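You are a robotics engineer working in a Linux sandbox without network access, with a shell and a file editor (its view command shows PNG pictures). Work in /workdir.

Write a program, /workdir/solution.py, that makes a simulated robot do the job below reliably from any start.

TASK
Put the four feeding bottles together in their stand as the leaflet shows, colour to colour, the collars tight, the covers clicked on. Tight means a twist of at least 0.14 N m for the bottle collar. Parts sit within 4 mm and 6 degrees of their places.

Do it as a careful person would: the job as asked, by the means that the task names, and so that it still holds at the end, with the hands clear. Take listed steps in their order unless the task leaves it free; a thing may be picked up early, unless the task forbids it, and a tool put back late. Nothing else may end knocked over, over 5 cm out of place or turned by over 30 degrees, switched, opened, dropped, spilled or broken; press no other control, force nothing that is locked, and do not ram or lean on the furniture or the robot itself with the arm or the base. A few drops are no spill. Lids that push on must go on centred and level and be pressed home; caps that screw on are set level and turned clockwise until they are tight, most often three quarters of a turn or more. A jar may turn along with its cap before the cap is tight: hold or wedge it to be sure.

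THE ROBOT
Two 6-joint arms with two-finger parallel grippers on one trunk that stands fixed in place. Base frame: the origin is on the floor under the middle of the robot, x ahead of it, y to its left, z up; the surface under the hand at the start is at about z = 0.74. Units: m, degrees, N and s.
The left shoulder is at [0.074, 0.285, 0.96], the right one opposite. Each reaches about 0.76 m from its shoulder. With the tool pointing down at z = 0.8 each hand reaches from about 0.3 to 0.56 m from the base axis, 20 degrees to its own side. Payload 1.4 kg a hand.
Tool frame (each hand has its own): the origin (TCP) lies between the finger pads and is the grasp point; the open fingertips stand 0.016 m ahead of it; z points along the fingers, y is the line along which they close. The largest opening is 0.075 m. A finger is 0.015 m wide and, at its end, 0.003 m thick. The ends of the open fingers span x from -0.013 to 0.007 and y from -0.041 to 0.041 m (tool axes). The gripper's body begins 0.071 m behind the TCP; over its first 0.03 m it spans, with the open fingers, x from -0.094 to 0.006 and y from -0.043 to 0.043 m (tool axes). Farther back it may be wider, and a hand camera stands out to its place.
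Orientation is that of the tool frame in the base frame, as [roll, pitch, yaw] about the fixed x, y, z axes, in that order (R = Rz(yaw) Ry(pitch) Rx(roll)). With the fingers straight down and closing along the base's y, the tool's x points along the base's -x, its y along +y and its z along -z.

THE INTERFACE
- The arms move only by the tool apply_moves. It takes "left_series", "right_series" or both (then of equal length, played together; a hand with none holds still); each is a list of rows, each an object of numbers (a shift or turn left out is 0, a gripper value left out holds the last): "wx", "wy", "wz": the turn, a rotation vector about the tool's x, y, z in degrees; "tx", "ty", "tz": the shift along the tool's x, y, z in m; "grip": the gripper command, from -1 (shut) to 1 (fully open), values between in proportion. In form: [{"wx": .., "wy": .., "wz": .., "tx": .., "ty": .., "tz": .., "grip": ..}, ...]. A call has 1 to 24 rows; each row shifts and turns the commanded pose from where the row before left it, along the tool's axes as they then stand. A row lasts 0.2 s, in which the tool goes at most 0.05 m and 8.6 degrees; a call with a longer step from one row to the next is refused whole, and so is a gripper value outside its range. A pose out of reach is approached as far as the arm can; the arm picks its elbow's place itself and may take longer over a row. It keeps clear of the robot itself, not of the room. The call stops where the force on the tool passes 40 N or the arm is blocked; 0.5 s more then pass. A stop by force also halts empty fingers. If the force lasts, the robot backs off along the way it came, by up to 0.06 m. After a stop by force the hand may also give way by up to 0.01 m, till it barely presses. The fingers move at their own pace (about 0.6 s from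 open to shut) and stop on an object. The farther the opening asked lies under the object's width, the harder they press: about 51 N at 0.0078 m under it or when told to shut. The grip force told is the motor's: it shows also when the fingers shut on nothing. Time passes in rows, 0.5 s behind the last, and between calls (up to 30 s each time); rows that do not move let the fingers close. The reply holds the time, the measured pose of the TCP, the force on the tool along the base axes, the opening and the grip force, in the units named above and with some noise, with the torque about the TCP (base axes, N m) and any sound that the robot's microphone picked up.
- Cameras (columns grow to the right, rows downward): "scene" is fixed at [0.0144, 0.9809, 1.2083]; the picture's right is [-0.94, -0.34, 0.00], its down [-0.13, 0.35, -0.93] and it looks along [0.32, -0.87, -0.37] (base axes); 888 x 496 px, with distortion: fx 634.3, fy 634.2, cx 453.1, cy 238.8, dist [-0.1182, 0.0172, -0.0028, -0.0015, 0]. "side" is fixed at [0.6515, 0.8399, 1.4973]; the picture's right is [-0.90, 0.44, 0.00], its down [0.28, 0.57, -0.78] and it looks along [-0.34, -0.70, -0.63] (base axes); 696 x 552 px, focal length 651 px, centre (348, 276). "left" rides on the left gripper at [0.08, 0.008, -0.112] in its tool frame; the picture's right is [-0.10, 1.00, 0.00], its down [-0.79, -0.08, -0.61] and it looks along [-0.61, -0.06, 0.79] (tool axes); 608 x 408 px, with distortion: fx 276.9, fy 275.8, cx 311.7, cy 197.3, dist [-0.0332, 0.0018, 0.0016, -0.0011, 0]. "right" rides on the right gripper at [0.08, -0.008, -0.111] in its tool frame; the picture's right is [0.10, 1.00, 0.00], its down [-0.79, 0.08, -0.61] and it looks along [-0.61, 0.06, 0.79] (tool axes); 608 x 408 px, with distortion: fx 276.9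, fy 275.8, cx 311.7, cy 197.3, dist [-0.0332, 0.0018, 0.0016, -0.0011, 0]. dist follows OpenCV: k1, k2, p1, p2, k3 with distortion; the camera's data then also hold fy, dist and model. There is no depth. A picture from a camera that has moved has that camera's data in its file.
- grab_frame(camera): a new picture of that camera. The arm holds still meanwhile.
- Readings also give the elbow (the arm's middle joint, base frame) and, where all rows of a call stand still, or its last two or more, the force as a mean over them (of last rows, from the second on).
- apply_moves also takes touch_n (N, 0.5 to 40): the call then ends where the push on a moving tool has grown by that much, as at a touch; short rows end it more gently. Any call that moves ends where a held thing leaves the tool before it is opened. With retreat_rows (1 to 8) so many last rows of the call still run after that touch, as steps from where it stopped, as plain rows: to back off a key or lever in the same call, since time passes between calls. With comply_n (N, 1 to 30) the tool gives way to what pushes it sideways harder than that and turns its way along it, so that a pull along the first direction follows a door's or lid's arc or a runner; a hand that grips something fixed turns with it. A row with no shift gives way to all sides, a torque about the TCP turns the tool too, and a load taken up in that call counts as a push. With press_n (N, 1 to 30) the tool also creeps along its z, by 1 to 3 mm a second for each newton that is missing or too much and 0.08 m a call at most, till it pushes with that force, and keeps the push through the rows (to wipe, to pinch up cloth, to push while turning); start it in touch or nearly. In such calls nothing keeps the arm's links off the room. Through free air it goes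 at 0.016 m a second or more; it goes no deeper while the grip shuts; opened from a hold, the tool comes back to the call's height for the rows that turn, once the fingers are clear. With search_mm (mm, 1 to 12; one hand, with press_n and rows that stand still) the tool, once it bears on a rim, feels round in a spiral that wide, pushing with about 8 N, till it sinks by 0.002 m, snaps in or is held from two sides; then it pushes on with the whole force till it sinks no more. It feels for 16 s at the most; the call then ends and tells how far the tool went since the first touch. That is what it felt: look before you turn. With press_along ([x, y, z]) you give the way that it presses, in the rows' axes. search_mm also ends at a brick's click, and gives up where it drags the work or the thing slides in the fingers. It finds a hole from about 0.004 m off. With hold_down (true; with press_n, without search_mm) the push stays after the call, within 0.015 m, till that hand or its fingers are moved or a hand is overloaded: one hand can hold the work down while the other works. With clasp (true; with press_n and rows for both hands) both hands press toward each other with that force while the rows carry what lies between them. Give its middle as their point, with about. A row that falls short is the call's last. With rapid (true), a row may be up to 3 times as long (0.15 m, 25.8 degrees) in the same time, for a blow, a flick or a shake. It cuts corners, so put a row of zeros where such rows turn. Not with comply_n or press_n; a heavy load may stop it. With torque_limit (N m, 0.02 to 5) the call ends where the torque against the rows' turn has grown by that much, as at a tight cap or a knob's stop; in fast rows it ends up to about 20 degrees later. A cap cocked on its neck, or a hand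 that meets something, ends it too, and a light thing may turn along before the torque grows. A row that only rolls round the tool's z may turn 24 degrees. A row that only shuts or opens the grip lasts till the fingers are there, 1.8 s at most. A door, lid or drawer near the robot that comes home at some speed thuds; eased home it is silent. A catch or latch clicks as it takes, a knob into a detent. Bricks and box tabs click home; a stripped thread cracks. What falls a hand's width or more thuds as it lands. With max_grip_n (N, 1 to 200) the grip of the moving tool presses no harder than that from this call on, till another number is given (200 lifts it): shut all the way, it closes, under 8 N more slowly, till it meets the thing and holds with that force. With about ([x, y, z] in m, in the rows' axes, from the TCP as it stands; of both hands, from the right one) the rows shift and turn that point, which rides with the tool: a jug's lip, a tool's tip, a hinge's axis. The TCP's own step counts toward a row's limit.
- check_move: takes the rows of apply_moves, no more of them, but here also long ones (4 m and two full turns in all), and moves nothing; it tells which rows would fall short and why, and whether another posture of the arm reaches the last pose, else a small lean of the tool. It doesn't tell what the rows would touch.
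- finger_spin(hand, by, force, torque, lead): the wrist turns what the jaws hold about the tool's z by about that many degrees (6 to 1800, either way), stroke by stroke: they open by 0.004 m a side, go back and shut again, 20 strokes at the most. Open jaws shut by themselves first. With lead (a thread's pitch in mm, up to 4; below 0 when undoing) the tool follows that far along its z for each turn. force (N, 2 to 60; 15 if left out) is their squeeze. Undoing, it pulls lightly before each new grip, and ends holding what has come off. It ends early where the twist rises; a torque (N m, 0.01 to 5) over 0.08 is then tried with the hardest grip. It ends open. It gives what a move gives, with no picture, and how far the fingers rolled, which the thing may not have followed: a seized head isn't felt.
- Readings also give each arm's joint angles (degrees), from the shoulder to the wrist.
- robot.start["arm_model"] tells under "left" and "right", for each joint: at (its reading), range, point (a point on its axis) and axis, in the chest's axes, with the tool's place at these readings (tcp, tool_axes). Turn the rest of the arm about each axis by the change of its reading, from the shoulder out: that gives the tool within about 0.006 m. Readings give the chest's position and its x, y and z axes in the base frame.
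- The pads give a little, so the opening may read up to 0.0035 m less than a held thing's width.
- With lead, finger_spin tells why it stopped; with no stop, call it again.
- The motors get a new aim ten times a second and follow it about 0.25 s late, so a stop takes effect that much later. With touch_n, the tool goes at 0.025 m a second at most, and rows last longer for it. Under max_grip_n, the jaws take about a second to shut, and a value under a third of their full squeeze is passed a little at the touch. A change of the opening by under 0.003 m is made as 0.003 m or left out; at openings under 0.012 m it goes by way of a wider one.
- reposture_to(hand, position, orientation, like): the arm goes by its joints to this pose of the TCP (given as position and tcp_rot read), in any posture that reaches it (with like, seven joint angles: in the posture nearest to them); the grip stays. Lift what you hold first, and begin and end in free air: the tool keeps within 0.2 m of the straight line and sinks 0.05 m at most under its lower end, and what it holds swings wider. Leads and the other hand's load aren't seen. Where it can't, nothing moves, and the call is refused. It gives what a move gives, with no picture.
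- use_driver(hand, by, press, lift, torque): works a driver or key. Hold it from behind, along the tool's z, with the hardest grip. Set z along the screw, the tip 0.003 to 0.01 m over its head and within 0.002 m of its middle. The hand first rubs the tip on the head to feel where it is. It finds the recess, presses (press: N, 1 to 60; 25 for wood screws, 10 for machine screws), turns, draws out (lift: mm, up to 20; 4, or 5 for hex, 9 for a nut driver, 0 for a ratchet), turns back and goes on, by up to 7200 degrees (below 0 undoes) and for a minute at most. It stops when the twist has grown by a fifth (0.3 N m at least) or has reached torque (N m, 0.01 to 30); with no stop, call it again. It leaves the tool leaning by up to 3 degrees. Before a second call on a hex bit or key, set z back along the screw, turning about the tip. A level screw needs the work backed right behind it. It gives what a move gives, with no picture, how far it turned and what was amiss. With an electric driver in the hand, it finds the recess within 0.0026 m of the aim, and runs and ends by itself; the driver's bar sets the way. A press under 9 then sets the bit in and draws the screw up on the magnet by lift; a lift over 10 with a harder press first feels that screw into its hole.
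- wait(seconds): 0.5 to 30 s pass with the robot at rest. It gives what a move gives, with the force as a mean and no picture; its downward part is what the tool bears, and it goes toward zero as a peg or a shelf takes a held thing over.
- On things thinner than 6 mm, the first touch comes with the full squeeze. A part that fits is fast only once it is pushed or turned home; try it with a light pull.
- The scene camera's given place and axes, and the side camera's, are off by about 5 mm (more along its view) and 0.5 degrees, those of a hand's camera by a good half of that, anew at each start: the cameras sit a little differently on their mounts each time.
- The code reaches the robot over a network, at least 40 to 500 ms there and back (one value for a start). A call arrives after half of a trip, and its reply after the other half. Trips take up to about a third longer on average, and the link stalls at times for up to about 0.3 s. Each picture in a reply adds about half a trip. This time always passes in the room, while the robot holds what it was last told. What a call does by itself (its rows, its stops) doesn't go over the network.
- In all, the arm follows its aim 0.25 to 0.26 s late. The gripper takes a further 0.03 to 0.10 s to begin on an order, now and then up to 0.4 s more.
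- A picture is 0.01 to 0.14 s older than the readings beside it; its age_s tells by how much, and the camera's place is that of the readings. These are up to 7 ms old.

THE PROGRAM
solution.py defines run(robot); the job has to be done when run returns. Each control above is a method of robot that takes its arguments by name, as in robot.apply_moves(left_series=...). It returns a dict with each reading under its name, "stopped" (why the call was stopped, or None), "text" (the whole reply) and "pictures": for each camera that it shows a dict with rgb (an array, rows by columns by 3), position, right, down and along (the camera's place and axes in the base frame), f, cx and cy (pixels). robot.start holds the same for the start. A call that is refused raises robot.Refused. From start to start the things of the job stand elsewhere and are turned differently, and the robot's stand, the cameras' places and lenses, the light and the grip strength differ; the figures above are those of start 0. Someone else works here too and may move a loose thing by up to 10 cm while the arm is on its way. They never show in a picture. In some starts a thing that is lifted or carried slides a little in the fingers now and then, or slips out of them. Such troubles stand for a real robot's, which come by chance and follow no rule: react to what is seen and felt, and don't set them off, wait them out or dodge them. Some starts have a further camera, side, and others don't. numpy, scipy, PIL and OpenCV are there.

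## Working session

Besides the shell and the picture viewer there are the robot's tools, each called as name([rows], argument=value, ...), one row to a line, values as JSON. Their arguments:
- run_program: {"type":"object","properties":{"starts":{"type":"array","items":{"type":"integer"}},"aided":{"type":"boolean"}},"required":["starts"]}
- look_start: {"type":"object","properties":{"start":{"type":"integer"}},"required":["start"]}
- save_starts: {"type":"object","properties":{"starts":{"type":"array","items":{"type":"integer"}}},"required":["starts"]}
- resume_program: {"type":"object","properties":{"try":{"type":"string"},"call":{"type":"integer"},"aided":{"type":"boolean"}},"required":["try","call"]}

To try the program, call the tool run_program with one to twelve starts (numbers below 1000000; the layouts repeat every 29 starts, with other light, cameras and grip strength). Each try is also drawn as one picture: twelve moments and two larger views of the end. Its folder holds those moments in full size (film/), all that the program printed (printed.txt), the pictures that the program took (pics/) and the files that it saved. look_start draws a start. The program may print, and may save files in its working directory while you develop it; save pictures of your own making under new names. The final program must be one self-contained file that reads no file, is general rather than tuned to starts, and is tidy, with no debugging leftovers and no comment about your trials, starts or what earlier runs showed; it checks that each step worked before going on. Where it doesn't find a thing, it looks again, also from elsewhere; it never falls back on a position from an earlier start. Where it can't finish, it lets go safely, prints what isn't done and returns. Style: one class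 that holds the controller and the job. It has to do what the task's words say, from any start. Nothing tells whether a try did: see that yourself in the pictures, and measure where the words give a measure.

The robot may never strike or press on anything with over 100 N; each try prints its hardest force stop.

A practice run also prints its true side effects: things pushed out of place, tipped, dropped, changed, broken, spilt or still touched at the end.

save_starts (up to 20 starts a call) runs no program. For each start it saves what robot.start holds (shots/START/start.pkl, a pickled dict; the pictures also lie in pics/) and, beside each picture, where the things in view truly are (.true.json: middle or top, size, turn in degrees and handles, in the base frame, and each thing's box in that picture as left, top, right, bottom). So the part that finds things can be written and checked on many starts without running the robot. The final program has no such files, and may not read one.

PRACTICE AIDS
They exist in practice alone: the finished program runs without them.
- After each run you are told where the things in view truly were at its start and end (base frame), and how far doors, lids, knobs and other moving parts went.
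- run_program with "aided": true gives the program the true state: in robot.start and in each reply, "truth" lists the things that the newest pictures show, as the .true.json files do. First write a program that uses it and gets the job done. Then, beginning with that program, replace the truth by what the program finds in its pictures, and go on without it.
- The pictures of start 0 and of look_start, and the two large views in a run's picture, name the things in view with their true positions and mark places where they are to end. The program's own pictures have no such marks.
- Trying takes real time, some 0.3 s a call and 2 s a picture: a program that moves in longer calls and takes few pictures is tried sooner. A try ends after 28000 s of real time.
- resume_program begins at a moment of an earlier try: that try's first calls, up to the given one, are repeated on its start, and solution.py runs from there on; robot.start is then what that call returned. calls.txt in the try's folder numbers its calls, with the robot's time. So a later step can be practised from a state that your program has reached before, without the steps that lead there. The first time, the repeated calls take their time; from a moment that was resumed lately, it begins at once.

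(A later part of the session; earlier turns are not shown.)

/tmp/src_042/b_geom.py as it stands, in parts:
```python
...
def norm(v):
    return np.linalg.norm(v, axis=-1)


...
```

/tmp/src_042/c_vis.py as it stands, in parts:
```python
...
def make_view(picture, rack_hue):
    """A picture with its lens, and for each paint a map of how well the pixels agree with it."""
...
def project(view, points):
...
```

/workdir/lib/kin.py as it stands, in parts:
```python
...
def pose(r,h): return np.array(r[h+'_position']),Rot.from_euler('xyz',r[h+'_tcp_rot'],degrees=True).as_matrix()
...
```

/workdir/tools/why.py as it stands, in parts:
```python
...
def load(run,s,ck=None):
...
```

```bash
cd /workdir; cp tools/full.py solution.py; cat src/d_see.py
```

```text
def finger_corners(gap, side):
    """Corners of the cuts through one finger, in the tool frame."""
    return np.array([[x, side * (gap / 2 + y), z] for z, *span, thick in FINGER for x in span for y in (0, thick)])


def resting_height(kind, axis):
    """How high a part's foot lies over the surface that it rests on."""
    return (PROFILES[kind] @ [norm(axis[:2]), -axis[2]]).max()


class BottleJob:
    """The controller and the job."""

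    def __init__(self, robot):
        self.robot, self.reply = robot, robot.start
        self.parts, self.posts, self.eyes = [], [], []
        self.surveyed, self.stand_lost, self.work_area, self.heard, self.knocks = False, False, None, "", 0
        self.boxes = {"robot": (make_pose([0, 0, 0.8], np.eye(3)), np.array([0.17, 0.44, 0.062]))}
        self.random = np.random.default_rng(0)
        self.state = np.zeros(2 * ARM_SIZE + 6 * 4 * len(PROFILES))
        self.cov = np.diag(np.r_[ARM_SPREAD, ARM_SPREAD, 0 * self.state[2 * ARM_SIZE:]] ** 2)
        self.arms = {}
        for k, hand in enumerate(SIDE):
            index = np.arange(k * ARM_SIZE, (k + 1) * ARM_SIZE)
            tool = shifted(read_pose(self.reply, hand), arm_base(hand))
            self.arms[hand] = Record(index=index, state=self.state[index[0]:index[-1] + 1], held=None,
                                     mount=np.linalg.inv(tool) @ camera_pose(self.reply["pictures"][hand]),
                                     aim=read_pose(self.reply, hand), q=self.joints(hand), lag=np.zeros(6),
                                     looked_from=self.joints(hand), rack_hue=0)
        for kind in PROFILES:
            for colour in COLOURS:
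                at = 2 * ARM_SIZE + 6 * len(self.parts)
                self.parts.append(Record(
                    kind=kind, paint={"vent": "pale blue", "teat": "yellow"}.get(kind, colour),
                    index=np.arange(at, at + 6), foot=self.state[at:at + 3], axis=self.state[at + 3:at + 6],
                    known=False, lost=True, hand=None, ring=None, fitted=False, done=False, setbacks=0,
                    failed=[], sightings=0, match=0.0, share=0.0, filled=0.0))
        self.rings = self.parts[:4]

    # ------------------------------------------------------------ where things are

    def joints(self, hand):
        return inverse(read_pose(self.reply, hand))

    def tool(self, hand):
        return true_arm(hand, self.arms[hand].state, self.joints(hand))[1]

    def solve(self, hand, pose):
        return joints_for(hand, self.arms[hand].state, pose)

    def gap(self, hand):
        return self.reply[hand + "_finger_gap"]

    def where(self, part, tool=None):
        """A part's foot and axis in the base frame; those of a held part are kept in the tool frame."""
        if part.hand is None:
            return part.foot.copy(), part.axis.copy()
        tool = self.tool(part.hand) if tool is None else tool
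        return tool[:3, :3] @ part.foot + tool[:3, 3], tool[:3, :3] @ part.axis

    def in_stand(self, part):
        return part.fitted or self.surveyed and part.kind == "ring"

    def stack(self, ring):
        """The parts that sit in a ring, from the bottle up."""
        return [part for part in self.parts if part.ring is ring and part.fitted]

    def set_part(self, part, foot, axis, spread, lean):
        """Starts a part's estimate afresh, with these spreads of its position and of its axis."""
        part.foot[:], part.axis[:] = foot, unit(axis)
        self.cov[part.index], self.cov[:, part.index] = 0, 0
        self.doubt([part], spread, lean)

    def tie(self, part, base, height, spread, lean):
        """Starts a part's estimate afresh on the axis of another part, at a height above that one's foot."""
        link = np.eye(6) + height * np.eye(6, k=3)
        self.state[part.index] = link @ self.state[base.index]
        self.cov[part.index] = link @ self.cov[base.index]
        self.cov[:, part.index] = self.cov[:, base.index] @ link.T
        self.doubt([part], spread, lean, part.foot + HANDLING[part.kind].rim * part.axis)

    def doubt(self, parts, spread, lean, pivot=None):
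        """Allows for a common shift of these parts, and a turn about a pivot or the first one's foot."""
        moves, pivot = np.zeros((6, len(self.state))), parts[0].foot if pivot is None else pivot
        lean = np.reshape(lean, (-1, 1))
        for part in parts:
            moves[:3, part.index[:3]] = np.eye(3) * spread
            moves[3:, part.index[:3]] = np.cross(np.eye(3), part.foot - pivot) * lean
            moves[3:, part.index[3:]] = np.cross(np.eye(3), part.axis) * lean
        self.cov += moves.T @ moves

    # ------------------------------------------------------------ seeing

    def look(self, hand):
        """Takes a picture with a hand's camera and brings the estimates up to date with it."""
        view = self.open_view(hand, self.robot.grab_frame(camera=hand)["pictures"][hand])
        self.eyes.append(view.pose[:3, 3])
        self.track(view)
        self.discover(view)
        return view

    def open_view(self, hand, picture):
        arm = self.arms[hand]
        view = make_view(picture, arm.rack_hue)
        view.hand, view.q = hand, inverse(shifted(view.pose @ np.linalg.inv(arm.mount), -arm_base(hand)))
        keep = np.exp(-norm(view.q - arm.looked_from) / (30 * DEG))
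        drift, arm.looked_from = arm.index[DRIFT], view.q
        self.state[drift] *= keep
        self.cov[drift] *= keep
        self.cov[:, drift] *= keep
        self.cov[drift, drift] += (1.03 - keep ** 2) * ARM_SPREAD[DRIFT] ** 2
        self.aim(view)
        nudged = self.camera(hand, arm.state + 1e-5 * np.eye(ARM_SIZE), view.q)[1] @ np.linalg.inv(view.pose)
        view.twists = np.c_[nudged[:, :3, 3], rotation_vector(nudged[:, :3, :3])].T / 1e-5
        covered = np.zeros(view.rgb.shape[:2], np.uint8)
        body = np.array([[x, y, z] for x in (-0.094, 0.008) for y in (-0.07, 0.07) for z in (-0.09, -0.064)])
        for corners in [finger_corners(self.gap(hand), side) for side in (1, -1)] + [body]:
            pixels = project(view, carry(view.tool, corners)).astype(np.int32)
            cv2.fillConvexPoly(covered, cv2.convexHull(pixels), 1)
        margin = int(7 + 3000 * np.sqrt(np.diag(self.cov)[arm.index[MOUNT_SHIFT]].max()))
        view.covered = cv2.dilate(covered, np.ones((margin, margin))) > 0
        return view

    def camera(self, hand, state, q):
        tool = true_arm(hand, state, q)[1]
        return tool, tool @ self.arms[hand].mount @ make_pose(state[..., MOUNT_SHIFT],
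                                                              rotation(state[..., MOUNT_TURN]))

    def aim(self, view):
        view.tool, view.pose = self.camera(view.hand, self.arms[view.hand].state, view.q)

    def seen_at(self, view, part):
        return self.where(part, view.tool if part.hand == view.hand else None)

    def middle(self, view, part):
        foot, axis = self.seen_at(view, part)
        return foot + axis * PROFILES[part.kind][-1, 1] / 2

    def visible_outline(self, view, part):
        """The share of a part's outline that nothing hides, and that shows against another paint."""
        line = outline(view, part.kind, *self.seen_at(view, part))
        whole, eye = len(line.mark), view.pose[:3, 3]
        if part.hand and part.kind in SQUASH:
            across, middle = view.tool[:3, 1], self.middle(view, part)
            line.points -= SQUASH[part.kind] * np.outer((line.points - middle) @ across, across)
            line.pixels = project(view, line.points)
        line = subset(line, in_sight(view, line.pixels))
        for other in self.parts:
            if other.index is part.index or other.lost or not len(line.mark):
                continue
            towards = self.middle(view, other) - eye
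            size = norm(PROFILES[other.kind] - [0, PROFILES[other.kind][-1, 1] / 2]).max()
            if norm(np.cross(unit(line.points - eye), towards)).min() > size + 0.004:
                continue
            within, beyond = (ray_hits(other.kind, *self.seen_at(view, other), eye,
                                       rays(view, line.pixels + shift * line.across)) for shift in (-2, 2.5))
            alike = other.paint == part.paint and other.kind != "bottle"
            hidden = (within < line.distance - 0.002) | (beyond < line.distance - 0.012)
            line = subset(line, ~hidden & ~(alike & np.isfinite(beyond) & (line.mark == RIM)))
        return line, len(line.mark) / max(whole, 1)

    def sensitivity(self, view, part, points, slopes):
        """How picture measures with these slopes at points of a part change with the state."""
        rows = np.zeros((len(points), len(self.state)))
        arm, (foot, axis) = self.arms[view.hand], self.seen_at(view, part)
        rows[:, arm.index] = -np.c_[slopes, np.cross(points, slopes)] @ view.twists
        frame = np.eye(3)
        if part.hand:
            rows[:, arm.index[:MOUNT_SHIFT.start]] = 0
            frame = view.tool[:3, :3]
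        rows[:, part.index] = np.c_[slopes @ frame, np.cross(np.cross(points - foot, slopes), axis) @ frame]
        return rows

    def centre_on(self, view, parts):
        """Shifts the estimates till the parts' outlines lie on their paint, as a start for the edge fit."""
        cov = self.cov.copy()

        def forecast(part):
            point = self.middle(view, part)
            rows = self.sensitivity(view, part, np.array([point, point]), pixel_slopes(view, point))
            return project(view, point), rows, rows @ cov @ rows.T + 1.2 ** 2 * np.eye(2)

        for _ in range(3):
            matches = []
            for part in parts:
                pixel, _, spread = forecast(part)
                window = int(min(50, 3.5 * np.sqrt(np.linalg.eigvalsh(spread)[1])))
                if window > 5 and (window < 20 or part.kind not in ("vent", "teat")):
                    line = self.visible_outline(view, part)[0]
                    shift, score = best_shift(view.paint[part.paint], line, window)
                    if score > 0.45 and line.painted.sum() > 14:
                        matches.append((score, part, pixel + shift))
            for _, part, found in sorted(matches, key=lambda match: -match[0]):
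                pixel, rows, spread = forecast(part)
                if (found - pixel) @ np.linalg.solve(spread, found - pixel) < 20:
                    gain = cov @ rows.T @ np.linalg.inv(spread)
                    self.state += gain @ (found - pixel)
                    cov -= gain @ rows @ cov
                    self.aim(view)
            if not matches:
                break

    def fit_edges(self, view, parts, prior, cov, reaches):
        """An iterated Kalman update from the parts' edges. Returns the new covariance."""
        posterior = cov
        for reach in reaches:
            size = len(prior)
            normal = np.zeros((size + 1, size + 1))
            for part in parts:
                line, part.share = self.visible_outline(view, part)
                part.shown, part.match, part.support = line.painted.sum(), 0.0, 0
                if part.shown < 8:
                    continue
                # A cover's sides mirror what is round them, so its paint ends less sharply.
                blur = max(1, 0.001 * (part.kind == "cover") * view.focal[0] / line.distance.mean())
                sheen = part.kind == "collar" and not part.fitted and line.distance.mean() < 0.22
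                offset, weight = find_edges(view, line, part.paint, round(reach * blur), sheen or bool(part.hand))
                offset /= blur
                close = (weight > 0) & (np.abs(offset) < max(reach - 1, 1.2))
                part.match = close[line.painted].mean()
                part.support = close.sum() - 2 * (~close & line.painted).sum()
                if part.match < 0.45:
                    continue
                weight *= np.where(line.painted, 1, 0.4) / (1 + (offset / (0.4 * reach)) ** 2)
                weight *= min(1, 25 / weight.sum()) / 0.45 ** 2
                rows = self.sensitivity(view, part, line.points, line.slopes) / blur
                rows = np.c_[rows, offset + rows @ (self.state - prior)]
                swell = 0.25 ** 2 + (0.00015 * view.focal[0] / line.distance.mean()) ** 2
                common = weight @ rows  # a swelling of the whole outline tells nothing
                normal += (rows.T * weight) @ rows - np.outer(common, common) / (weight.sum() + 1 / swell)
            posterior = np.linalg.solve(np.eye(size) + cov @ normal[:size, :size], cov)
            self.state[:] = prior + posterior @ normal[:size, size]
            for part in self.parts:
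                part.axis[:] = unit(part.axis)
            self.aim(view)
        return (posterior + posterior.T) / 2

    def paint_within(self, view, part):
        """The share of a part's picture that has its paint."""
        centre = project(view, self.middle(view, part))
        pixels = centre + (self.visible_outline(view, part)[0].pixels - centre) * np.reshape([0.1, 0.4, 0.7], (3, 1, 1))
        return sample(view.paint[part.paint], pixels).mean()

    def track(self, view):
        parts = []
        for part in self.parts:
            part.match, part.shown, part.share, part.filled = 0.0, 0, 0.0, 0.0
            if part.known and part.hand in (None, view.hand):
                local = (self.middle(view, part) - view.pose[:3, 3]) @ view.pose[:3, :3]
                if norm(local) < 0.62 and local[2] > 0.5 * norm(local):
                    parts.append(part)
        prior = self.state.copy()
        self.centre_on(view, parts)
        self.cov = self.fit_edges(view, parts, prior, self.cov, (4, 3, 2, 2))
        for part in parts:
            if part.kind == "cover" and part.shown >= 8:  # its glossy outline may mirror other colours
                part.filled = self.paint_within(view, part)
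            if part.match > 0.6 and part.share > 0.3:
                part.lost, part.sightings = False, part.sightings + 1
            elif part.match < 0.3 and part.share > 0.6 and part.shown > 25:
                part.lost |= not (part.hand or self.in_stand(part))
            if not (part.hand or part.fitted) and any(
                    other is not part and other.kind == part.kind and not other.lost and not other.hand
                    and norm(self.middle(view, other) - self.middle(view, part)) < 0.008 for other in parts):
                part.known, part.lost = False, True  # one thing has been taken for two
        matches = [part.match for part in parts if self.in_stand(part) and part.share > 0.4 and part.shown > 25]
        if len(matches) > 1:
            self.stand_lost = np.median(matches) < (0.6 if self.stand_lost else 0.25)

    def unexplained_blobs(self, view, paint):
        """Patches of a paint over the table that belong to no known part."""
        mask = ((view.paint[paint] > 0.5) & ~view.covered).astype(np.uint8)
        for part in self.parts:
            if not part.lost and (part.paint == paint or part.kind == "bottle"):
                pixels = outline(view, part.kind, *self.seen_at(view, part)).pixels
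                if len(pixels) > 2 and part.kind == "vent":
                    for pixel in pixels:
                        cv2.circle(mask, tuple(pixel.astype(int)), 3, 0, -1)
                    foot, axis = self.seen_at(view, part)
                    for radius, height in PROFILES["vent"][1:5]:
                        point = foot + height * axis
                        size = int(radius * view.focal[0] / norm(point - view.pose[:3, 3]))
                        cv2.circle(mask, tuple(project(view, point).astype(int)), size, 0, -1)
                elif len(pixels) > 2 and part.paint == paint:
                    hull = cv2.convexHull(pixels.astype(np.int32))
                    cv2.fillConvexPoly(mask, hull, 0)
                    cv2.polylines(mask, [hull], True, 0, 5)
        _, _, stats, centres = cv2.connectedComponentsWithStats(mask)
        for (*_, width, height, area), centre in sorted(zip(stats[1:], centres[1:]),
                                                        key=lambda blob: norm(blob[1] - view.centre)):
            point = at_height(view, centre, TABLE + 0.02)
            distance = norm(point - view.pose[:3, 3])
            above = np.array([at_height(view, centre, TABLE + height) for height in (0.09, 0.14, 0.19)])
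            printed = "leaflet" in self.boxes and from_box(above, *self.boxes["leaflet"]).min() < 0
            if (area * (distance / view.focal[0]) ** 2 > 0.018 ** 2 and area > 40 and distance < 0.58
                    and 0.1 < point[0] < 0.95 and abs(point[1]) < 0.9 and not printed):
                yield centre, max(width, height), mask

    def discover(self, view):
        """Searches a view for the parts whose place is not known."""
        for paint in dict.fromkeys(part.paint for part in self.parts):
            for _ in range(3):
                missing = [part for part in self.parts if part.paint == paint and part.lost]
                if not missing or not any(self.identify(view, missing, *blob)
                                          for blob in self.unexplained_blobs(view, paint)):
                    break

    def best_fit(self, view, guesses, spreads):
        """Fits the likeliest of some guesses at a part to the picture's edges. Returns the best, if any fits."""
        saved, tried, best = self.state.copy(), [], None
        for guess in sorted(guesses, key=lambda guess: -guess.score):
            if guess.score < 0.3 or len(tried) >= 4 + len(guesses) // 60 and abs(guess.axis[2]) < 0.999:
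                continue
            if any(other.kind == guess.kind and norm(other.foot - guess.foot) < 0.008
                   and angle_between(other.axis, guess.axis) < 20 * DEG for other in tried):
                continue
            tried.append(guess)
            probe = Record(**{**vars(guess.part), "kind": guess.kind})
            probe.foot[:], probe.axis[:] = guess.foot, guess.axis
            cov = np.zeros_like(self.cov)
            cov[probe.index, probe.index] = np.square(spreads(guess.axis))
            self.fit_edges(view, [probe], self.state.copy(), cov, (4, 3, 2, 2))
            if probe.match > 0.5 and probe.support > (best.support if best else -np.inf):
                best = Record(**{**vars(probe), "foot": probe.foot.copy(), "axis": probe.axis.copy()})
            self.state[:] = saved
        return best

    def identify(self, view, missing, centre, size, mask):
        """Tries the shapes of their paint on a blob, and takes the best one if it is one of these parts."""
        image = view.paint[missing[0].paint] * cv2.dilate(mask, np.ones((3, 3)))

        def guesses(kind, axes, lift=0.0):
            """The shape with each of these axes, moved over the table to where it best covers the blob."""
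            for axis in axes:
                offset = axis * PAINTED_MIDDLE[kind]
                height = TABLE + lift + (kind != "ring") * resting_height(kind, axis) + offset[2]
                middle = at_height(view, centre, height)
                for window in (min(40, size // 2 + 2), 10):
                    shift, score = best_shift(image, outline(view, kind, middle - offset, axis), window)
                    middle = at_height(view, project(view, middle) + shift, height)
                    if score < 0.25 or norm(shift) < 4:
                        break
                yield Record(part=missing[0], kind=kind, foot=middle - offset, axis=axis, score=score)

        def resting(axis):
            return np.r_[0.01, 0.01, np.array([0.003, 0.15, 0.15, 0.05]) * (abs(axis[2]) < 0.9)]

        def propped(_):
            return np.r_[np.full(3, 0.015), np.full(3, 0.15)]

        wanted = dict.fromkeys(part.kind for part in missing if self.surveyed and part.kind != "ring")
        kinds = dict.fromkeys(part.kind for part in self.parts if part.paint == missing[0].paint)
        spreads = resting
        best = self.best_fit(view, [guess for kind in kinds for guess in guesses(
            kind, axes_at(RESTING_TILTS[kind][:None if kind in wanted else 1]))], spreads)
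        if wanted and not (best and best.match > 0.85):  # it may lean on something or lie on it
            aloft = at_height(view, centre, TABLE + 0.14)
            lifts = [0.0, 0.025] + [0.125] * any(norm((ring.foot - aloft)[:2]) < 0.04 for ring in self.rings)
            other = self.best_fit(view, [guess for kind in wanted for lift in lifts
                                         for guess in guesses(kind, axes_at(range(0, 181, 15)), lift)], propped)
            if other and (not best or other.support > best.support + 0.3 * best.shown):
                best, spreads = other, propped
        choices = [part for part in missing if best and part.kind == best.kind]
        if not choices or best.match < 0.72 or best.share < 0.6 or best.support < 12:
            return False
        part = min(choices, key=lambda choice: norm(choice.foot - best.foot))
        part.known, part.lost, part.sightings = True, False, -2 if spreads is propped else -self.surveyed
        self.set_part(part, best.foot, best.axis, [0.05, 0.05, spreads(best.axis)[2] + 0.0001],
                      spreads(best.axis)[:2:-1])
        self.cov = self.fit_edges(view, [part], self.state.copy(), self.cov, (2, 2))
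        return True

    def find_in_fingers(self, view, part, swing):
        """Searches a view for a held part that may have slid, or swung by so many degrees, and takes a better fit."""
        guesses, down = [], unit(-view.tool[2, :3] * [1, 0, 1])
        for rot in turn(1, np.arange(-swing, swing + 1, 8) * DEG):
            for slide in np.arange(-0.006, 0.025, 0.003):
                guess = Record(part=part, kind=part.kind, index=part.index, hand=part.hand, paint=part.paint,
                               foot=PINCH + rot @ (part.foot - PINCH) + slide * down, axis=rot @ part.axis)
                guess.score = best_shift(view.paint[part.paint], self.visible_outline(view, guess)[0], 2)[1]
                guesses.append(guess)
        lean = 0.07 if swing else 0.015
        best = self.best_fit(view, guesses, lambda _: [0.002, 0.001, 0.002, lean, 0.01, lean])
        if best and best.match > max(part.match + 0.15, 0.5 + swing / 150) and best.share > 0.6 * part.share:
            self.set_part(part, best.foot, best.axis, [0.0015, 0.001, 0.0015], [0.01, lean / 2, 0.01])
            self.cov = self.fit_edges(view, [part], self.state.copy(), self.cov, (2, 2))
```

run_program(starts=[114], aided=true)

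```text
start 114: the program ran to its end; ended at 2342 s after 1065 calls; force stops 0; side effects: none; picture: runs/043_start114/film.png
truly, at the start (base frame, m): bottle stand middle [0.429, 0.05, 0.758], turned -89.0 degrees; feeding bottle middle [0.592, 0.158, 0.802], turned -168.0 degrees; vent tube middle [0.265, 0.247, 0.755], turned 81.0 degrees; latex teat middle [0.338, 0.169, 0.76], turned -38.0 degrees; feeding bottle middle [0.574, 0.43, 0.802], turned 154.0 degrees; vent tube middle [0.34, 0.449, 0.751], turned 47.0 degrees; latex teat middle [0.231, -0.122, 0.76], turned 6.0 degrees; feeding bottle middle [0.438, 0.306, 0.802], turned -137.0 degrees; vent tube middle [0.331, -0.039, 0.751], turned 18.0 degrees; latex teat middle [0.552, -0.047, 0.76], turned -71.0 degrees; feeding bottle middle [0.256, 0.44, 0.802], turned 30.0 degrees; vent tube middle [0.541, 0.072, 0.751], turned -26.0 degrees; latex teat middle [0.285, 0.024, 0.76], turned 133.0 degrees; bottle collar middle [0.398, -0.335, 0.75], turned -120.0 degrees; teat cover middle [0.502, -0.458, 0.765], turned -172.0 degrees; bottle collar middle [0.29, -0.214, 0.75], turned -22.0 degrees
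truly, at the end (base frame, m): bottle stand middle [0.429, 0.05, 0.758], turned -89.0 degrees; feeding bottle middle [0.432, 0.186, 0.81], turned 23.0 degrees; vent tube middle [0.433, 0.094, 0.831], turned -16.0 degrees; latex teat middle [0.432, 0.187, 0.894], turned -38.0 degrees; feeding bottle middle [0.433, 0.095, 0.81], turned -39.0 degrees; vent tube middle [0.432, 0.187, 0.831], turned -60.0 degrees; latex teat middle [0.434, -0.087, 0.894], turned 148.0 degrees; feeding bottle middle [0.433, 0.005, 0.81], turned 153.0 degrees; vent tube middle [0.435, -0.087, 0.831], turned -41.0 degrees; latex teat middle [0.434, 0.005, 0.894], turned -82.0 degrees; feeding bottle middle [0.435, -0.086, 0.81], turned -78.0 degrees; vent tube middle [0.434, 0.005, 0.831], turned 112.0 degrees; latex teat middle [0.433, 0.094, 0.894], turned 49.0 degrees; bottle collar middle [0.432, 0.186, 0.87], turned 12.0 degrees; teat cover middle [0.432, 0.186, 0.896], turned -122.0 degrees; bottle collar middle [0.433, 0.095, 0.87], turned 84.0 degrees
The collar for the yellow ring: it is not where it was.
The collar for the yellow ring: it, or the stand, is nowhere to be seen.
Not done: a yellow collar, a yellow cover.
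```

```bash
cd /workdir; cp /tmp/solution_042.py solution.py; grep -n "TROUBLE" -B9 runs/043_start114/log.txt | grep -v "^[0-9]*-  #" | cut -c1-200
```

```text
1015-  look 221 #848 right rinp100 rinb77 riny95 botp93 botb73 boty83 botg86 teay85 teay100 teay91 teay89 colp86 colb83 colg97
1016-  TRUTH stand [429.  50. 758.] yaw -89 tilt 0; bottle [435. -86. 810.] yaw -78 tilt 0;
1017- VERIFY collar3g [ 0.16 -0.16 -3.84] [ -0.25   0.01 100.  ] m0.97 s0.74 f0.00 
1018-CHECKPOINT 848 848
1019-STEP collar2y ring yellow setbacks 6 t 1863 cpu 643 [ 381.46 -830.81  768.38] [ 0.98 -0.21 -0.01]
1020- PLAN 5.8 collar2y right h11 z [ 0.31 -0.53 -0.79] lean 115 (array([ 0.28, -0.18,  0.76]), array([0., 1., 0.])) cpu 11.6
1023-  look 222 #851 right coly0 LOST:collar2y[ 381. -831.  768.]
1024:TROUBLE collar2y RuntimeError('it is not where it was') ['bring', 'pick']
--
1093-  look 251 #918 left rinp95 botp96 colp100
1095-  look 252 #920 left 
1097-  look 253 #922 left rinp80 botp95 botb88 teay16 teay77 colp97 colb91
1099-  look 254 #924 left 
1101-  look 255 #926 left 
1102:TROUBLE collar2y RuntimeError('it, or the stand, is nowhere to be seen') []
```

```bash
cd /workdir; grep -n "collar2y\|coly" runs/043_start114/log.txt | sed 's/rin[a-z][0-9]* //g; s/bot[a-z][0-9]* //g; s/ven[a-z][0-9]* //g; s/tea[a-z][0-9]* //g' | cut -c1-170 | head -90; grep -n "^STEP" runs/043_start114/log.txt | cut -c1-110 | head -30
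```

```text
94:  look 43 #94 right coly75 colg100 covy69 FOUND:collar2y[860. -87. 759.] FOUND:cover2y[ 649. -337.  740.]
97:  look 44 #97 left coly0 colg100 covy93
108:  look 48 #106 right coly0 colg100
110:  look 49 #108 right coly0
152:  look 64 #150 right coly81 covp96 covy58 FOUND:collar2y[ 317. -944.  768.]
154:  look 65 #152 right coly0 LOST:collar2y[ 317. -944.  768.]
168:  look 70 #166 right coly0
212:  look 79 #201 right coly0
214:  look 80 #203 right coly0
216:  look 81 #205 right coly0
218:  look 82 #207 right colp93 coly82 covp100 covg27 FOUND:collar2y[ 454. -835.  798.]
220:  look 83 #209 right coly0 LOST:collar2y[ 454. -835.  798.]
224:  look 85 #213 right coly78 FOUND:collar2y[ 380. -831.  767.]
226:  look 86 #215 right coly0 LOST:collar2y[ 380. -831.  767.]
311:  look 114 #291 right coly0
313:  look 115 #293 right coly0
315:  look 116 #295 right coly0
317:  look 117 #297 right colp98 coly0 colg100 covp97 covy85
321:  look 119 #301 right coly78 FOUND:collar2y[ 380. -831.  768.]
1019:STEP collar2y yellow setbacks 6 t 1863 cpu 643 [ 381.46 -830.81  768.38] [ 0.98 -0.21 -0.01]
1020: PLAN 5.8 collar2y right h11 z [ 0.31 -0.53 -0.79] lean 115 (array([ 0.28, -0.18,  0.76]), array([0., 1., 0.])) cpu 11.6
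1023:  look 222 #851 right coly0 LOST:collar2y[ 381. -831.  768.]
1024:TROUBLE collar2y RuntimeError('it is not where it was') ['bring', 'pick']
1029:STEP collar2y yellow setbacks 7 t 1887 cpu 656 [ 381.46 -830.81  768.38] [ 0.98 -0.21 -0.01]
1031:  look 223 #856 right coly84 FOUND:collar2y[ 541. -911.  743.]
1033:  look 224 #858 right coly72 FOUND:collar2y[ 545. -912.  741.]
1035:  look 225 #860 right coly0
1041:  look 228 #866 right coly72 covp100 FOUND:collar2y[ 682. -791.  780.]
1069:  look 240 #894 left colp75 colb65 coly94 colg82 FOUND:collar2y[ 465. -205.  740.]
1072:  look 241 #897 right colb85 coly39 colg98 covy32
1074:  look 242 #899 right coly51 colg100
1076:  look 243 #901 right coly37 colg86 covp88 covy100
1078:  look 244 #903 right coly36 colg93 covp94 covy56 covg67
1080:  look 245 #905 right colp93 colb82 coly33 colg86 covy65
1082:  look 246 #907 right coly44 colg100
1102:TROUBLE collar2y RuntimeError('it, or the stand, is nowhere to be seen') []
1151:  look 262 #966 left colb93 coly18 colg96 covp83
1162:  look 263 #977 left colb91 coly18 colg96 covp82
1170:  look 265 #982 left coly80 covb84 covg93 FOUND:collar2y[ 288. -446.  787.]
1217:  look 272 #1020 right coly3 covy98 covg84
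1219:  look 273 #1022 right coly1 covy95 covg84
1225:  look 274 #1028 right coly0 covy91 covg87
1269:END t 2342 cpu 820 pics 280 calls 1065 not done ['collar2y', 'cover2y']
105:STEP bottle0p ring pink setbacks 0 t 280 cpu 134 [587.75 166.29 740.07] [0. 0. 1.]
209:STEP bottle1b ring blue setbacks 0 t 591 cpu 283 [565.36 438.91 739.96] [0. 0. 1.]
308:STEP bottle2y ring yellow setbacks 0 t 911 cpu 476 [431.24 312.23 740.02] [0. 0. 1.]
357:STEP bottle3g ring green setbacks 0 t 996 cpu 511 [246.89 444.27 740.13] [0. 0. 1.]
397:STEP vent1p ring green setbacks 0 t 1064 cpu 529 [313.19   9.79 744.4 ] [ 0.31 -0.94  0.14]
432:STEP vent3p ring pink setbacks 0 t 1096 cpu 532 [295.9  486.52 743.98] [ 0.73 -0.67  0.14]
467:STEP vent2p ring blue setbacks 0 t 1129 cpu 535 [210.56 256.14 752.  ] [ 0.99 -0.12  0.05]
501:STEP vent0p ring yellow setbacks 0 t 1161 cpu 538 [557.45 121.75 744.1 ] [-0.42 -0.9   0.14]
540:STEP teat1y ring blue setbacks 0 t 1200 cpu 543 [281.3   26.83 740.09] [0. 0. 1.]
577:STEP teat2y ring pink setbacks 0 t 1238 cpu 548 [332.04 173.27 739.97] [0. 0. 1.]
609:STEP teat0y ring green setbacks 0 t 1272 cpu 553 [ 229.28 -120.46  740.34] [0. 0. 1.]
642:STEP teat3y ring yellow setbacks 0 t 1307 cpu 571 [549.79 -39.52 740.  ] [0. 0. 1.]
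677:STEP collar0p ring pink setbacks 0 t 1354 cpu 576 [ 400.57 -330.54  739.97] [0. 0. 1.]
800:STEP collar1b ring blue setbacks 0 t 1526 cpu 582 [ 289.91 -210.65  739.72] [0. 0. 1.]
905:STEP collar3g ring green setbacks 0 t 1668 cpu 590 [ 595.07 -187.86  739.79] [0. 0. 1.]
1019:STEP collar2y ring yellow setbacks 6 t 1863 cpu 643 [ 381.46 -830.81  768.38] [ 0.98 -0.21 -0.01]
1029:STEP collar2y ring yellow setbacks 7 t 1887 cpu 656 [ 381.46 -830.81  768.38] [ 0.98 -0.21 -0.01]
1107:STEP cover0p ring pink setbacks 0 t 2105 cpu 757 [ 508.23 -449.76  740.34] [0. 0. 1.]
1164:STEP cover1b ring blue setbacks 0 t 2194 cpu 785 [ 255.76 -303.09  739.69] [0. 0. 1.]
1212:STEP cover3g ring green setbacks 0 t 2254 cpu 792 [ 320.62 -382.07  739.84] [0. 0. 1.]
```

View /workdir/runs/043_start114/film.png

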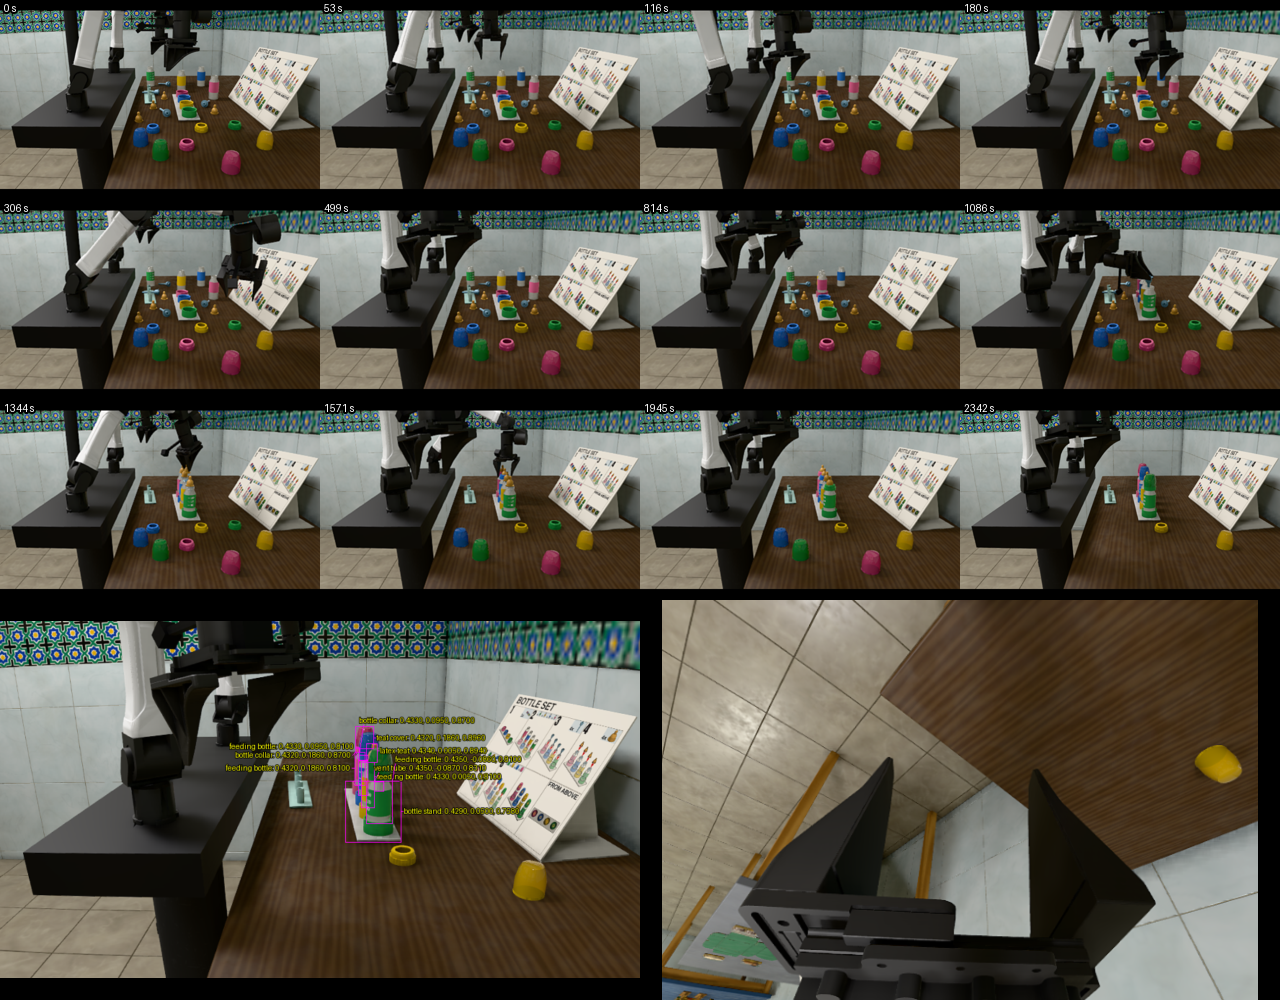

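```bash
cd /workdir; cat src/f_survey.py; python3 -c "
import json,glob
for f in glob.glob('shots/27/pics/*.true.json'):
    print(f,[(t['name'],t['centre']) for t in (lambda d:d if isinstance(d,list) else d.get('things',d))(json.load(open(f))) if 'collar' in t['name'] or 'cover' in t['name']])
"
```

```text
    # ------------------------------------------------------------ searching

    def viewpoint(self, hand, target, azimuth, tilt, distance):
        """The tool pose from which the hand's camera has the target just above the fingers."""
        pose = tool_pose(target, azimuth, tilt)
        eye = self.arms[hand].mount[:3, 3] + distance * np.array([-np.sin(18 * DEG), 0, np.cos(18 * DEG)])
        return shifted(pose, -pose[..., :3, :3] @ eye)

    def survey(self):
        """Looks over the whole table with each hand in turn, and then for whatever has not been seen."""
        views = []
        for hand, side in SIDE.items():
            self.park(other_hand(hand))
            for x, y, azimuth, tilt, distance in SURVEY:
                pose = self.viewpoint(hand, [x, side * y, TABLE], side * azimuth, tilt, distance)
                self.travel(hand, inverse(shifted(pose, -arm_base(hand))))
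                view = self.look(hand)
                view.rgb, view.paint = view.rgb.astype(np.uint8), None
                views.append(view)
        if not all(self.search(ring) for ring in self.rings):
            raise RuntimeError("the stand is nowhere to be seen")
        self.find_fixtures(views)
        self.surveyed = True
        for part in self.parts:
            self.search(part)
        feet = np.array([part.foot for part in self.parts if part.known])
        self.work_area = feet.min(0) + 0.04, feet.max(0)

    def find_fixtures(self, views):
        """Places the drying rack and the leaflet, by their pale footprints on a plan of the table."""
        cell = 0.003
        grid = np.stack(np.meshgrid(np.arange(0.1, 0.95, cell), np.arange(-0.6, 0.6, cell), TABLE + PLATE,
                                    indexing="ij"), -1)[:, :, 0]
        plans = {}
        for hand in SIDE:
            total, count = np.zeros(grid.shape), np.full(grid.shape[:2], 1e-3)
            for view in (view for view in views if view.hand == hand):
                self.aim(view)
                pixels, ray = project(view, grid), unit(grid - view.pose[:3, 3])
                weight = in_sight(view, pixels) * (ray @ view.pose[:3, 2] > 0.5) * ray[..., 2] ** 4
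                total, count = total + weight[..., None] * sample(view.rgb, pixels), count + weight
            plans[hand] = total, count
        plan = (sum(total[..., 1] for total, _ in plans.values()) / sum(count for _, count in plans.values()))
        plan[from_box(grid, *self.stand()) < 0.006] = np.median(plan)
        offsets = cell * np.stack(np.meshgrid(*[np.arange(-85, 86)] * 2, 0, indexing="ij"), -1)[:, :, 0]

        def best_place(half, border, open_behind):
            places = []
            for angle in np.arange(-45, 45.1, 1.5) * DEG:
                local = offsets @ turn(2, angle)
                beyond = (np.abs(local[..., 1::-1]) - half).max(-1)
                inside = ramp(beyond, cell / 2, -cell / 2)
                round_it = (1 - inside) * (beyond < border) * (local[..., 0] < (0 if open_behind else 1))
                score = cv2.filter2D(plan, -1, inside / inside.sum() - round_it / round_it.sum())
                places.append((score.max(), angle, np.unravel_index(score.argmax(), score.shape)))
            _, angle, index = max(places)
            return make_pose(grid[index] - PLATE * UP, turn(2, angle))

        rack, leaflet = best_place(RACK, 0.012, False), best_place(LEAFLET, 0.02, True)
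        self.boxes["rack"] = rack, np.array([*RACK[::-1], PLATE])
        self.posts = [("post", foot, UP) for foot in carry(rack, np.outer(np.arange(-1.5, 2), [0, 0.06, 0]))]
        self.boxes["leaflet"] = (leaflet @ make_pose([0.085, 0, 0.12], turn(1, 30 * DEG)),
                                 np.array([0.045, LEAFLET[0] + 0.005, 0.175]))
        on_rack = outside_by(np.abs((grid - rack[:3, 3]) @ rack[:3, :3])[..., 1::-1] - RACK) < -0.004
        for hand, (total, count) in plans.items():
            colour = np.median(total[on_rack] / count[on_rack, None], 0).astype(np.float32)
            self.arms[hand].rack_hue = cv2.cvtColor(colour[None, None], cv2.COLOR_RGB2HSV)[0, 0, 0]

    def stand(self):
        """The stand's plate as a box, its y along the rings."""
        feet = np.array([ring.foot for ring in self.rings])
        along = np.linalg.svd(feet - feet.mean(0))[2][0]
        return (make_pose(feet.mean(0), turn(2, np.arctan2(along[0], -along[1]))),
                np.array([*STAND[::-1], PLATE]))

    def fixtures(self):
        return [*self.boxes.values()] + ([self.stand()] if self.surveyed else [])

    def inspect(self, point, distance):
        """Looks at a point from a free place in plain sight of it, a different one each time."""
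        azimuths, tilts = np.meshgrid(np.arange(0, 360, 15), [-65, -55, 10, 20, 30, 40])
        choices = []
        for hand in SIDE:
            poses = self.viewpoint(hand, point, azimuths.ravel(), tilts.ravel(), distance)
            cost = self.costs(hand, poses, 0.02 * UP, self.gap(hand)) + self.random.uniform(0, 2, len(poses))
            q = self.solve(hand, poses)
            cost += 0.5 * norm(q - self.joints(hand)) + 5 * (self.headroom(hand, q) < 0)
            sight = unit((poses @ self.arms[hand].mount)[:, :3, 3] - point)
            for eye in self.eyes[-3:]:
                cost += 3 * (norm(sight - unit(eye - point)) < 0.45)
            for part in self.parts:
                if not part.lost and not part.hand and norm((part.foot - point)[:2]) > 0.03:
                    cost += 3 * np.isfinite(ray_hits(part.kind, part.foot, part.axis, point, sight))
            choices.append((cost.min(), hand, poses[cost.argmin()]))
        cost, hand, pose = min(choices, key=lambda choice: choice[0])
        if np.isfinite(cost):
            self.park(other_hand(hand))
            self.travel(hand, self.solve(hand, pose))
            self.look(hand)

    def search(self, part):
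        """Looks for a lost part, from where it last was outwards. Returns whether its place is known."""
        def middle():
            return part.foot + part.axis * PAINTED_MIDDLE[part.kind]

        if part.sightings < -1 and part.kind != "vent":  # an odd pose seen in passing may have been a wobble
            part.known, part.lost = False, True
        spots = np.array([[x, y, TABLE + 0.03] for x in (0.27, 0.44, 0.61) for y in np.arange(-0.56, 0.6, 0.16)])
        if part.foot.any():
            spots = [middle()] * 3 + list(spots[np.argsort(norm(spots - middle()))])
        for spot in spots:
            if part.lost:
                self.inspect(spot, 0.3)
            for _ in range(6):
                if not part.lost and part.sightings < 0:  # a late find has to hold from other sides, too
                    self.inspect(middle(), 0.25)
            part.lost |= part.sightings < 0
        return not part.lost

    def find_stand(self):
        """Looks for the stand, with all that sits in it, if it has been moved. Returns whether its place is known."""
        for tried in range(10):
            if not self.stand_lost:
                break
            state, cov, middle = self.state.copy(), self.cov.copy(), self.stand()[0][:3, 3]
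            self.doubt([*filter(self.in_stand, self.parts)], [0.04, 0.04, 0], [0, 0, 0.12], middle)
            for ring in self.rings:
                self.doubt([ring, *self.stack(ring)], [0.002, 0.002, 0], 0)
            self.inspect(middle + 0.05 * UP, 0.36 + 0.02 * (tried % 4))
            if self.stand_lost:
                self.state[:], self.cov = state, cov
        return not self.stand_lost
shots/27/pics/000_side.true.json [('bottle collar', [0.398, -0.335, 0.75]), ('teat cover', [0.502, -0.458, 0.765]), ('bottle collar', [0.29, -0.214, 0.75])]
shots/27/pics/000_scene.true.json [('bottle collar', [0.398, -0.335, 0.75]), ('teat cover', [0.502, -0.458, 0.765]), ('bottle collar', [0.29, -0.214, 0.75])]
shots/27/pics/000_right.true.json [('bottle collar', [0.398, -0.335, 0.75]), ('teat cover', [0.502, -0.458, 0.765]), ('bottle collar', [0.29, -0.214, 0.75])]
shots/27/pics/000_left.true.json [('bottle collar', [0.398, -0.335, 0.75]), ('teat cover', [0.502, -0.458, 0.765]), ('bottle collar', [0.29, -0.214, 0.75])]
```

```bash
cd /workdir; cat src/c_vis.py | sed -n '/^def outline/,$p'; cat > /tmp/see114.py <<'E'
import sys;sys.path.insert(0,'/workdir/tools')
from why import *
D='/workdir/runs/043_start114/d/'
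ims=[]
for n in (14,15,16,17,240,241,242,244):
    d=pickle.load(open(D+'%03d.pkl'%n,'rb'));v=make_view(d['pic'],0)
    c=project(v,np.array([.465,-.205,.75])).astype(int);print(n,d['cam'],c,norm(v.pose[:3,3]-[.465,-.205,.75]))
    x,y=np.clip(c,[60,45],v.size-[60,45])
    a=v.rgb[y-45:y+45,x-60:x+60,::-1].astype(np.uint8);b=np.dstack([v.paint['yellow'][y-45:y+45,x-60:x+60]*255]*3).astype(np.uint8)
    ims.append(cv2.resize(np.vstack([a,b]),None,fx=3.7,fy=3.7,interpolation=cv2.INTER_NEAREST))
cv2.imwrite('/workdir/v/a.jpg',np.vstack([np.hstack(ims[:4]),np.hstack(ims[4:])]))
E
python3 /tmp/see114.py; sed -n 1,104p runs/043_start114/log.txt | grep look | sed 's/FOUND:\([a-z0-9]*\)\[[^]]*\]/+\1/g' | cut -c1-200 | sed -n '12,50p'
```

```text
def outline(view, kind, foot, axis, spacing=3.0):
    """Points along a part's outline and circles as the view would show them, with outward normals."""
    profile, axes, eye = PROFILES[kind], axes_round(axis), view.pose[:3, 3]
    local = (eye - foot) @ axes
    step = spacing * max(0.08, norm(local - profile[-1, 1] * UP / 2)) / view.focal[0]
    rows = []
    for radius, height, mark in [(*corner, RIM) for corner in profile[1:-1]] + CIRCLES.get(kind, []):
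        angles = np.arange(0, 2 * np.pi, min(step / radius, 0.8))
        rows.append(np.c_[angles, np.tile([radius, height, 0, 0, mark], (len(angles), 1))])
    for low, high in zip(profile[1:-2], profile[2:-1]):
        slope = high - low
        grazing = (low[0] * slope[1] - (low[1] - local[2]) * slope[0]) / (slope[1] * norm(local[:2]) + 1e-12)
        if abs(grazing) < 1:
            count = max(1, int(norm(slope) / step))
            along = low + np.outer((np.arange(count) + 0.5) / count, slope)
            for angle in np.arctan2(local[1], local[0]) + np.arccos(grazing) * np.array([-1, 1]):
                rows.append(np.c_[np.full(count, angle), along, np.tile([*slope, RIM], (count, 1))])
    angle, radius, height, widen, rise, mark = np.concatenate(rows).T[..., None]
    radial = heading(angle[:, 0]) @ axes.T
    points = foot + radius * radial + height * axis
    tangent = np.where(rise > 0, widen * radial + rise * axis, np.cross(axis, radial))
    ray, distance = unit(points - eye), norm(points - eye)
    normal = unit(np.cross(tangent, ray))
    one, other = (ray_hits(kind, foot, axis, eye, unit(ray + sign * 0.15 / view.focal[0] * normal))
                  for sign in (1, -1))
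    outward = np.select([mark == HOLE, mark == LABEL_FOOT], [-radial, -axis], axis)
    mark = mark[:, 0]
    normal *= np.where(mark == RIM, np.where(np.isinf(one), 1, -1), np.sign((normal * outward).sum(1)))[:, None]
    facing = np.abs(np.maximum(one, other) - distance) < 0.002
    shown = np.where(mark == RIM, np.isinf(one) != np.isinf(other), facing)
    slopes = pixel_slopes(view, points)
    across = unit(np.einsum("nij,nj->ni", slopes, tangent)[:, ::-1] * [1, -1])
    across *= np.sign(np.einsum("ni,nij,nj->n", across, slopes, normal))[:, None]
    painted = np.full(len(points), True)
    if kind == "bottle":
        inner = unit(ray - 2 / view.focal[0] * normal)
        height = local[2] + np.minimum(ray_hits(kind, foot, axis, eye, inner), 9) * (inner @ axis)
        painted = (LABEL[0] < height) & (height < LABEL[1])
    line = Record(points=points, pixels=project(view, points), across=across, mark=mark, distance=distance,
                  slopes=np.einsum("ni,nij->nj", across, slopes), painted=painted)
    return subset(line, shown & (painted | (mark == RIM)) & (ray @ view.pose[:3, 2] > 0.3))


def in_sight(view, pixels):
    """Which pixels lie in the picture and are not covered by the hand."""
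    inside = ((pixels > 3) & (pixels < view.size - 4)).all(-1)
    column, row = np.moveaxis(np.clip(pixels, 0, view.size - 1).astype(int), -1, 0)
    return inside & ~view.covered[row, column]


def find_edges(view, line, colour, reach, lenient=False):
    """Searches across an outline for the edge of that paint: offsets in pixels and their weights.

    Lenient, it also takes a plain contrast, as shade or sheen may hide the paint on either side.
    """
    steps = np.arange(-reach - 3, reach + 3.01, 0.5)
    pixels = line.pixels[:, None] + steps[:, None] * line.across[:, None]
    paint, rgb = sample(view.paint[colour], pixels), sample(view.rgb, pixels)
    if not line.painted.all():
        paint[~line.painted] = sample(view.paint["white"], pixels[~line.painted])
    lit = paint * rgb.max(2)
    lit = np.minimum(1, 1.5 * (lit / (lit.max(1, keepdims=True) + 10)) ** 2)
    paint = np.where((line.mark == HOLE)[:, None], lit, paint)
    count, rows = len(steps) - 12, np.arange(len(pixels))

    def beside(values, side):
        return sum(values[:, 6 + side * k:6 + side * k + count] for k in range(2, 6)) / 4

    fall = beside(paint, -1) - beside(paint, 1)
    if lenient:
        contrast = norm(beside(rgb, -1) - beside(rgb, 1))
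        fall = np.maximum(fall, (0.6 + 0.2 * beside(paint, -1)) * contrast / (contrast + 25))
    rough = (fall * (1 - 0.3 * (steps[6:-6] / reach) ** 2)).argmax(1) + 6
    change = (rgb[rows, rough - 4] + rgb[rows, rough - 5] - rgb[rows, rough + 4] - rgb[rows, rough + 5]) / 2
    level = np.einsum("nsc,nc->ns", rgb, unit(change))
    drop = np.pad(level[:, :-4] + level[:, 1:-3] - level[:, 3:-1] - level[:, 4:], ((0, 0), (2, 2)))
    peak = rough - 3 + drop[rows[:, None], rough[:, None] + np.arange(-3, 4)].argmax(1)
    before, top, after = (drop[rows, peak + k] for k in (-1, 0, 1))
    offset = steps[peak] + 0.25 * np.clip((before - after) / np.minimum(before - 2 * top + after, -1e-6), -1, 1)
    offset += 0.4 * (change.sum(1) < 0)  # a bright background bleeds into the part
    found = (fall[rows, rough - 6] > 0.35) & (norm(change) > 18) & (top >= np.maximum(before, after))
    return offset, found * np.clip(norm(change) / 60, 0, 1)


def best_shift(paint, line, window):
    """The shift, up to a window of pixels, at which an outline best encloses paint, and how well it does."""
    line = subset(line, line.painted & (line.mark != HOLE))
    line = subset(line, slice(None, None, len(line.mark) // 60 + 1))
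    size = 2 * window + 1
    total = np.zeros((size, size), np.float32)
    for sign in (1, -1):
        for pixel in line.pixels - sign * 2 * line.across:
            total += sign * cv2.getRectSubPix(paint, (size, size), tuple(pixel))
    row, column = np.unravel_index(total.argmax(), total.shape)
    return np.array([column, row]) - window, total.max() / max(len(line.mark), 8)
14 right [115   6] 0.4057898101234184
15 right [255 163] 0.4293586845517394
16 right [295  25] 0.34483993388237394
17 right [295   5] 0.325742306125563
240 left [161 145] 0.5292745034478801
241 right [307  88] 0.2514129272730422
242 right [308 102] 0.25592330882512443
244 right [295  89] 0.24949887775298707
  look 11 #25 left rinb94 riny83 ring97 venp80 venp60 teay91 teay100 teay91 colb63
  look 12 #28 right rinp86 rinb92 riny93 ring94 venp93 teay82 teay97 teay88 teay100 colg100
  look 13 #30 right rinp87 rinb96 riny88 ring100 botp92 boty60 venp98 venp96 venp69 teay95 teay100 teay68
  look 14 #32 right riny71 ring96 botp93 venp100 venp100 teay94 teay100 teay93 colb85
  look 15 #34 right riny74 ring100 venp97 teay100 teay95 colp85 colb87 colg98 covb100
  look 16 #36 right rinp97 rinb97 riny82 ring100 botp100 venp97 venp100 teay83 teay95 teay94 colg100
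  look 17 #38 right rinp93 rinb95 riny80 ring98 botp100 venp97 venp100 venp63 teay75 teay93 teay87 colg100
  look 18 #40 right ring94 teay86 colg95 covp95
  look 19 #42 right riny100 ring100 venp100 teay90 colp93 colb92 colg100 covp96 covb52
  look 20 #44 right covp92
  look 21 #46 right colp79 colg100 covp100 covb98 covg81
  look 22 #48 right riny79 ring91 venp88 venp91 teay95 colp82 colb83 colg100 covp91 covb98 covg90
  look 23 #50 right rinp90 rinb85 riny89 ring98 botp82 venp100 venp100 venp74 teay87 teay94 teay89 teay78
  look 24 #52 right colp95 covb100 covg92
  look 25 #54 right colp97 colb86 colg100 covp95 covb82 covy88 covg97 +cover2y
  look 26 #56 right ring98 venp54 teay46 colp94 colb93 colg100 covp88 covb94 covg86
  look 27 #58 right rinp100 rinb96 riny100 ring100 botp100 boty100 venp100 venp84 teay60 teay96 teay77 teay89 colp100 colb100 colg100 covb100 covg91
  look 28 #61 left rinp95 rinb100 riny66 ring100 botp100 venp81 venp82 teay100 teay90 teay94 colb88
  look 29 #63 left rinp98 rinb92 botp100 boty70 venp82 venp66 venp90 teay95 teay100 teay90 teay97
  look 30 #65 left rinp96 rinb93 riny87 botb93 boty84 botg98 venp75 venp75 venp93 venp95 teay76 teay90
  look 31 #67 left botb97 boty100 botg100 venp55 venp78 teay94
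  look 32 #70 right colp100 colg100 covp92 covy94
  look 33 #72 right teay70 colp98 colg100 covp84 covy88 covg100
  look 34 #74 right colp87 colg100 covp88 covb100 covy5 covg92
  look 35 #76 right rinb76 riny83 ring98 botp96 venp100 venp68 teay32 colp95 colb97 colg100 covp93 covb100 covy69 covg100
  look 36 #79 left rinp97 rinb97 riny89 ring95 botp90 venp75 venp80 teay82 teay87 teay96 colb88 colg98 covb86
  look 37 #81 left rinp95 rinb93 riny95 ring88 botp100 botb94 boty78 venp80 venp60 venp96 teay91 teay94 teay87 teay100
  look 38 #83 left rinp96 rinb95 riny100 botp94 botb96 boty96 venp57 venp92 teay85 teay88
  look 39 #85 left rinp100 botb88 boty87 botg97 venp84 teay93
  look 40 #88 right covp90 covy77
  look 41 #90 right colg100 covp86 covy78
  look 42 #92 right teay72 colg100 covy16 LOST:cover2y[ 649. -337.  740.]
  look 43 #94 right botp75 venp98 teay80 coly75 colg100 covy69 +collar2y +cover2y
  look 44 #97 left riny97 ring98 botp89 venp93 teay82 coly0 colg100 covy93
  look 45 #99 left rinp87 rinb95 riny96 ring95 botp97 botb100 venp78 teay88 colg97
  look 46 #101 left botp93 botb96 venp86
  look 47 #103 left botb93
```

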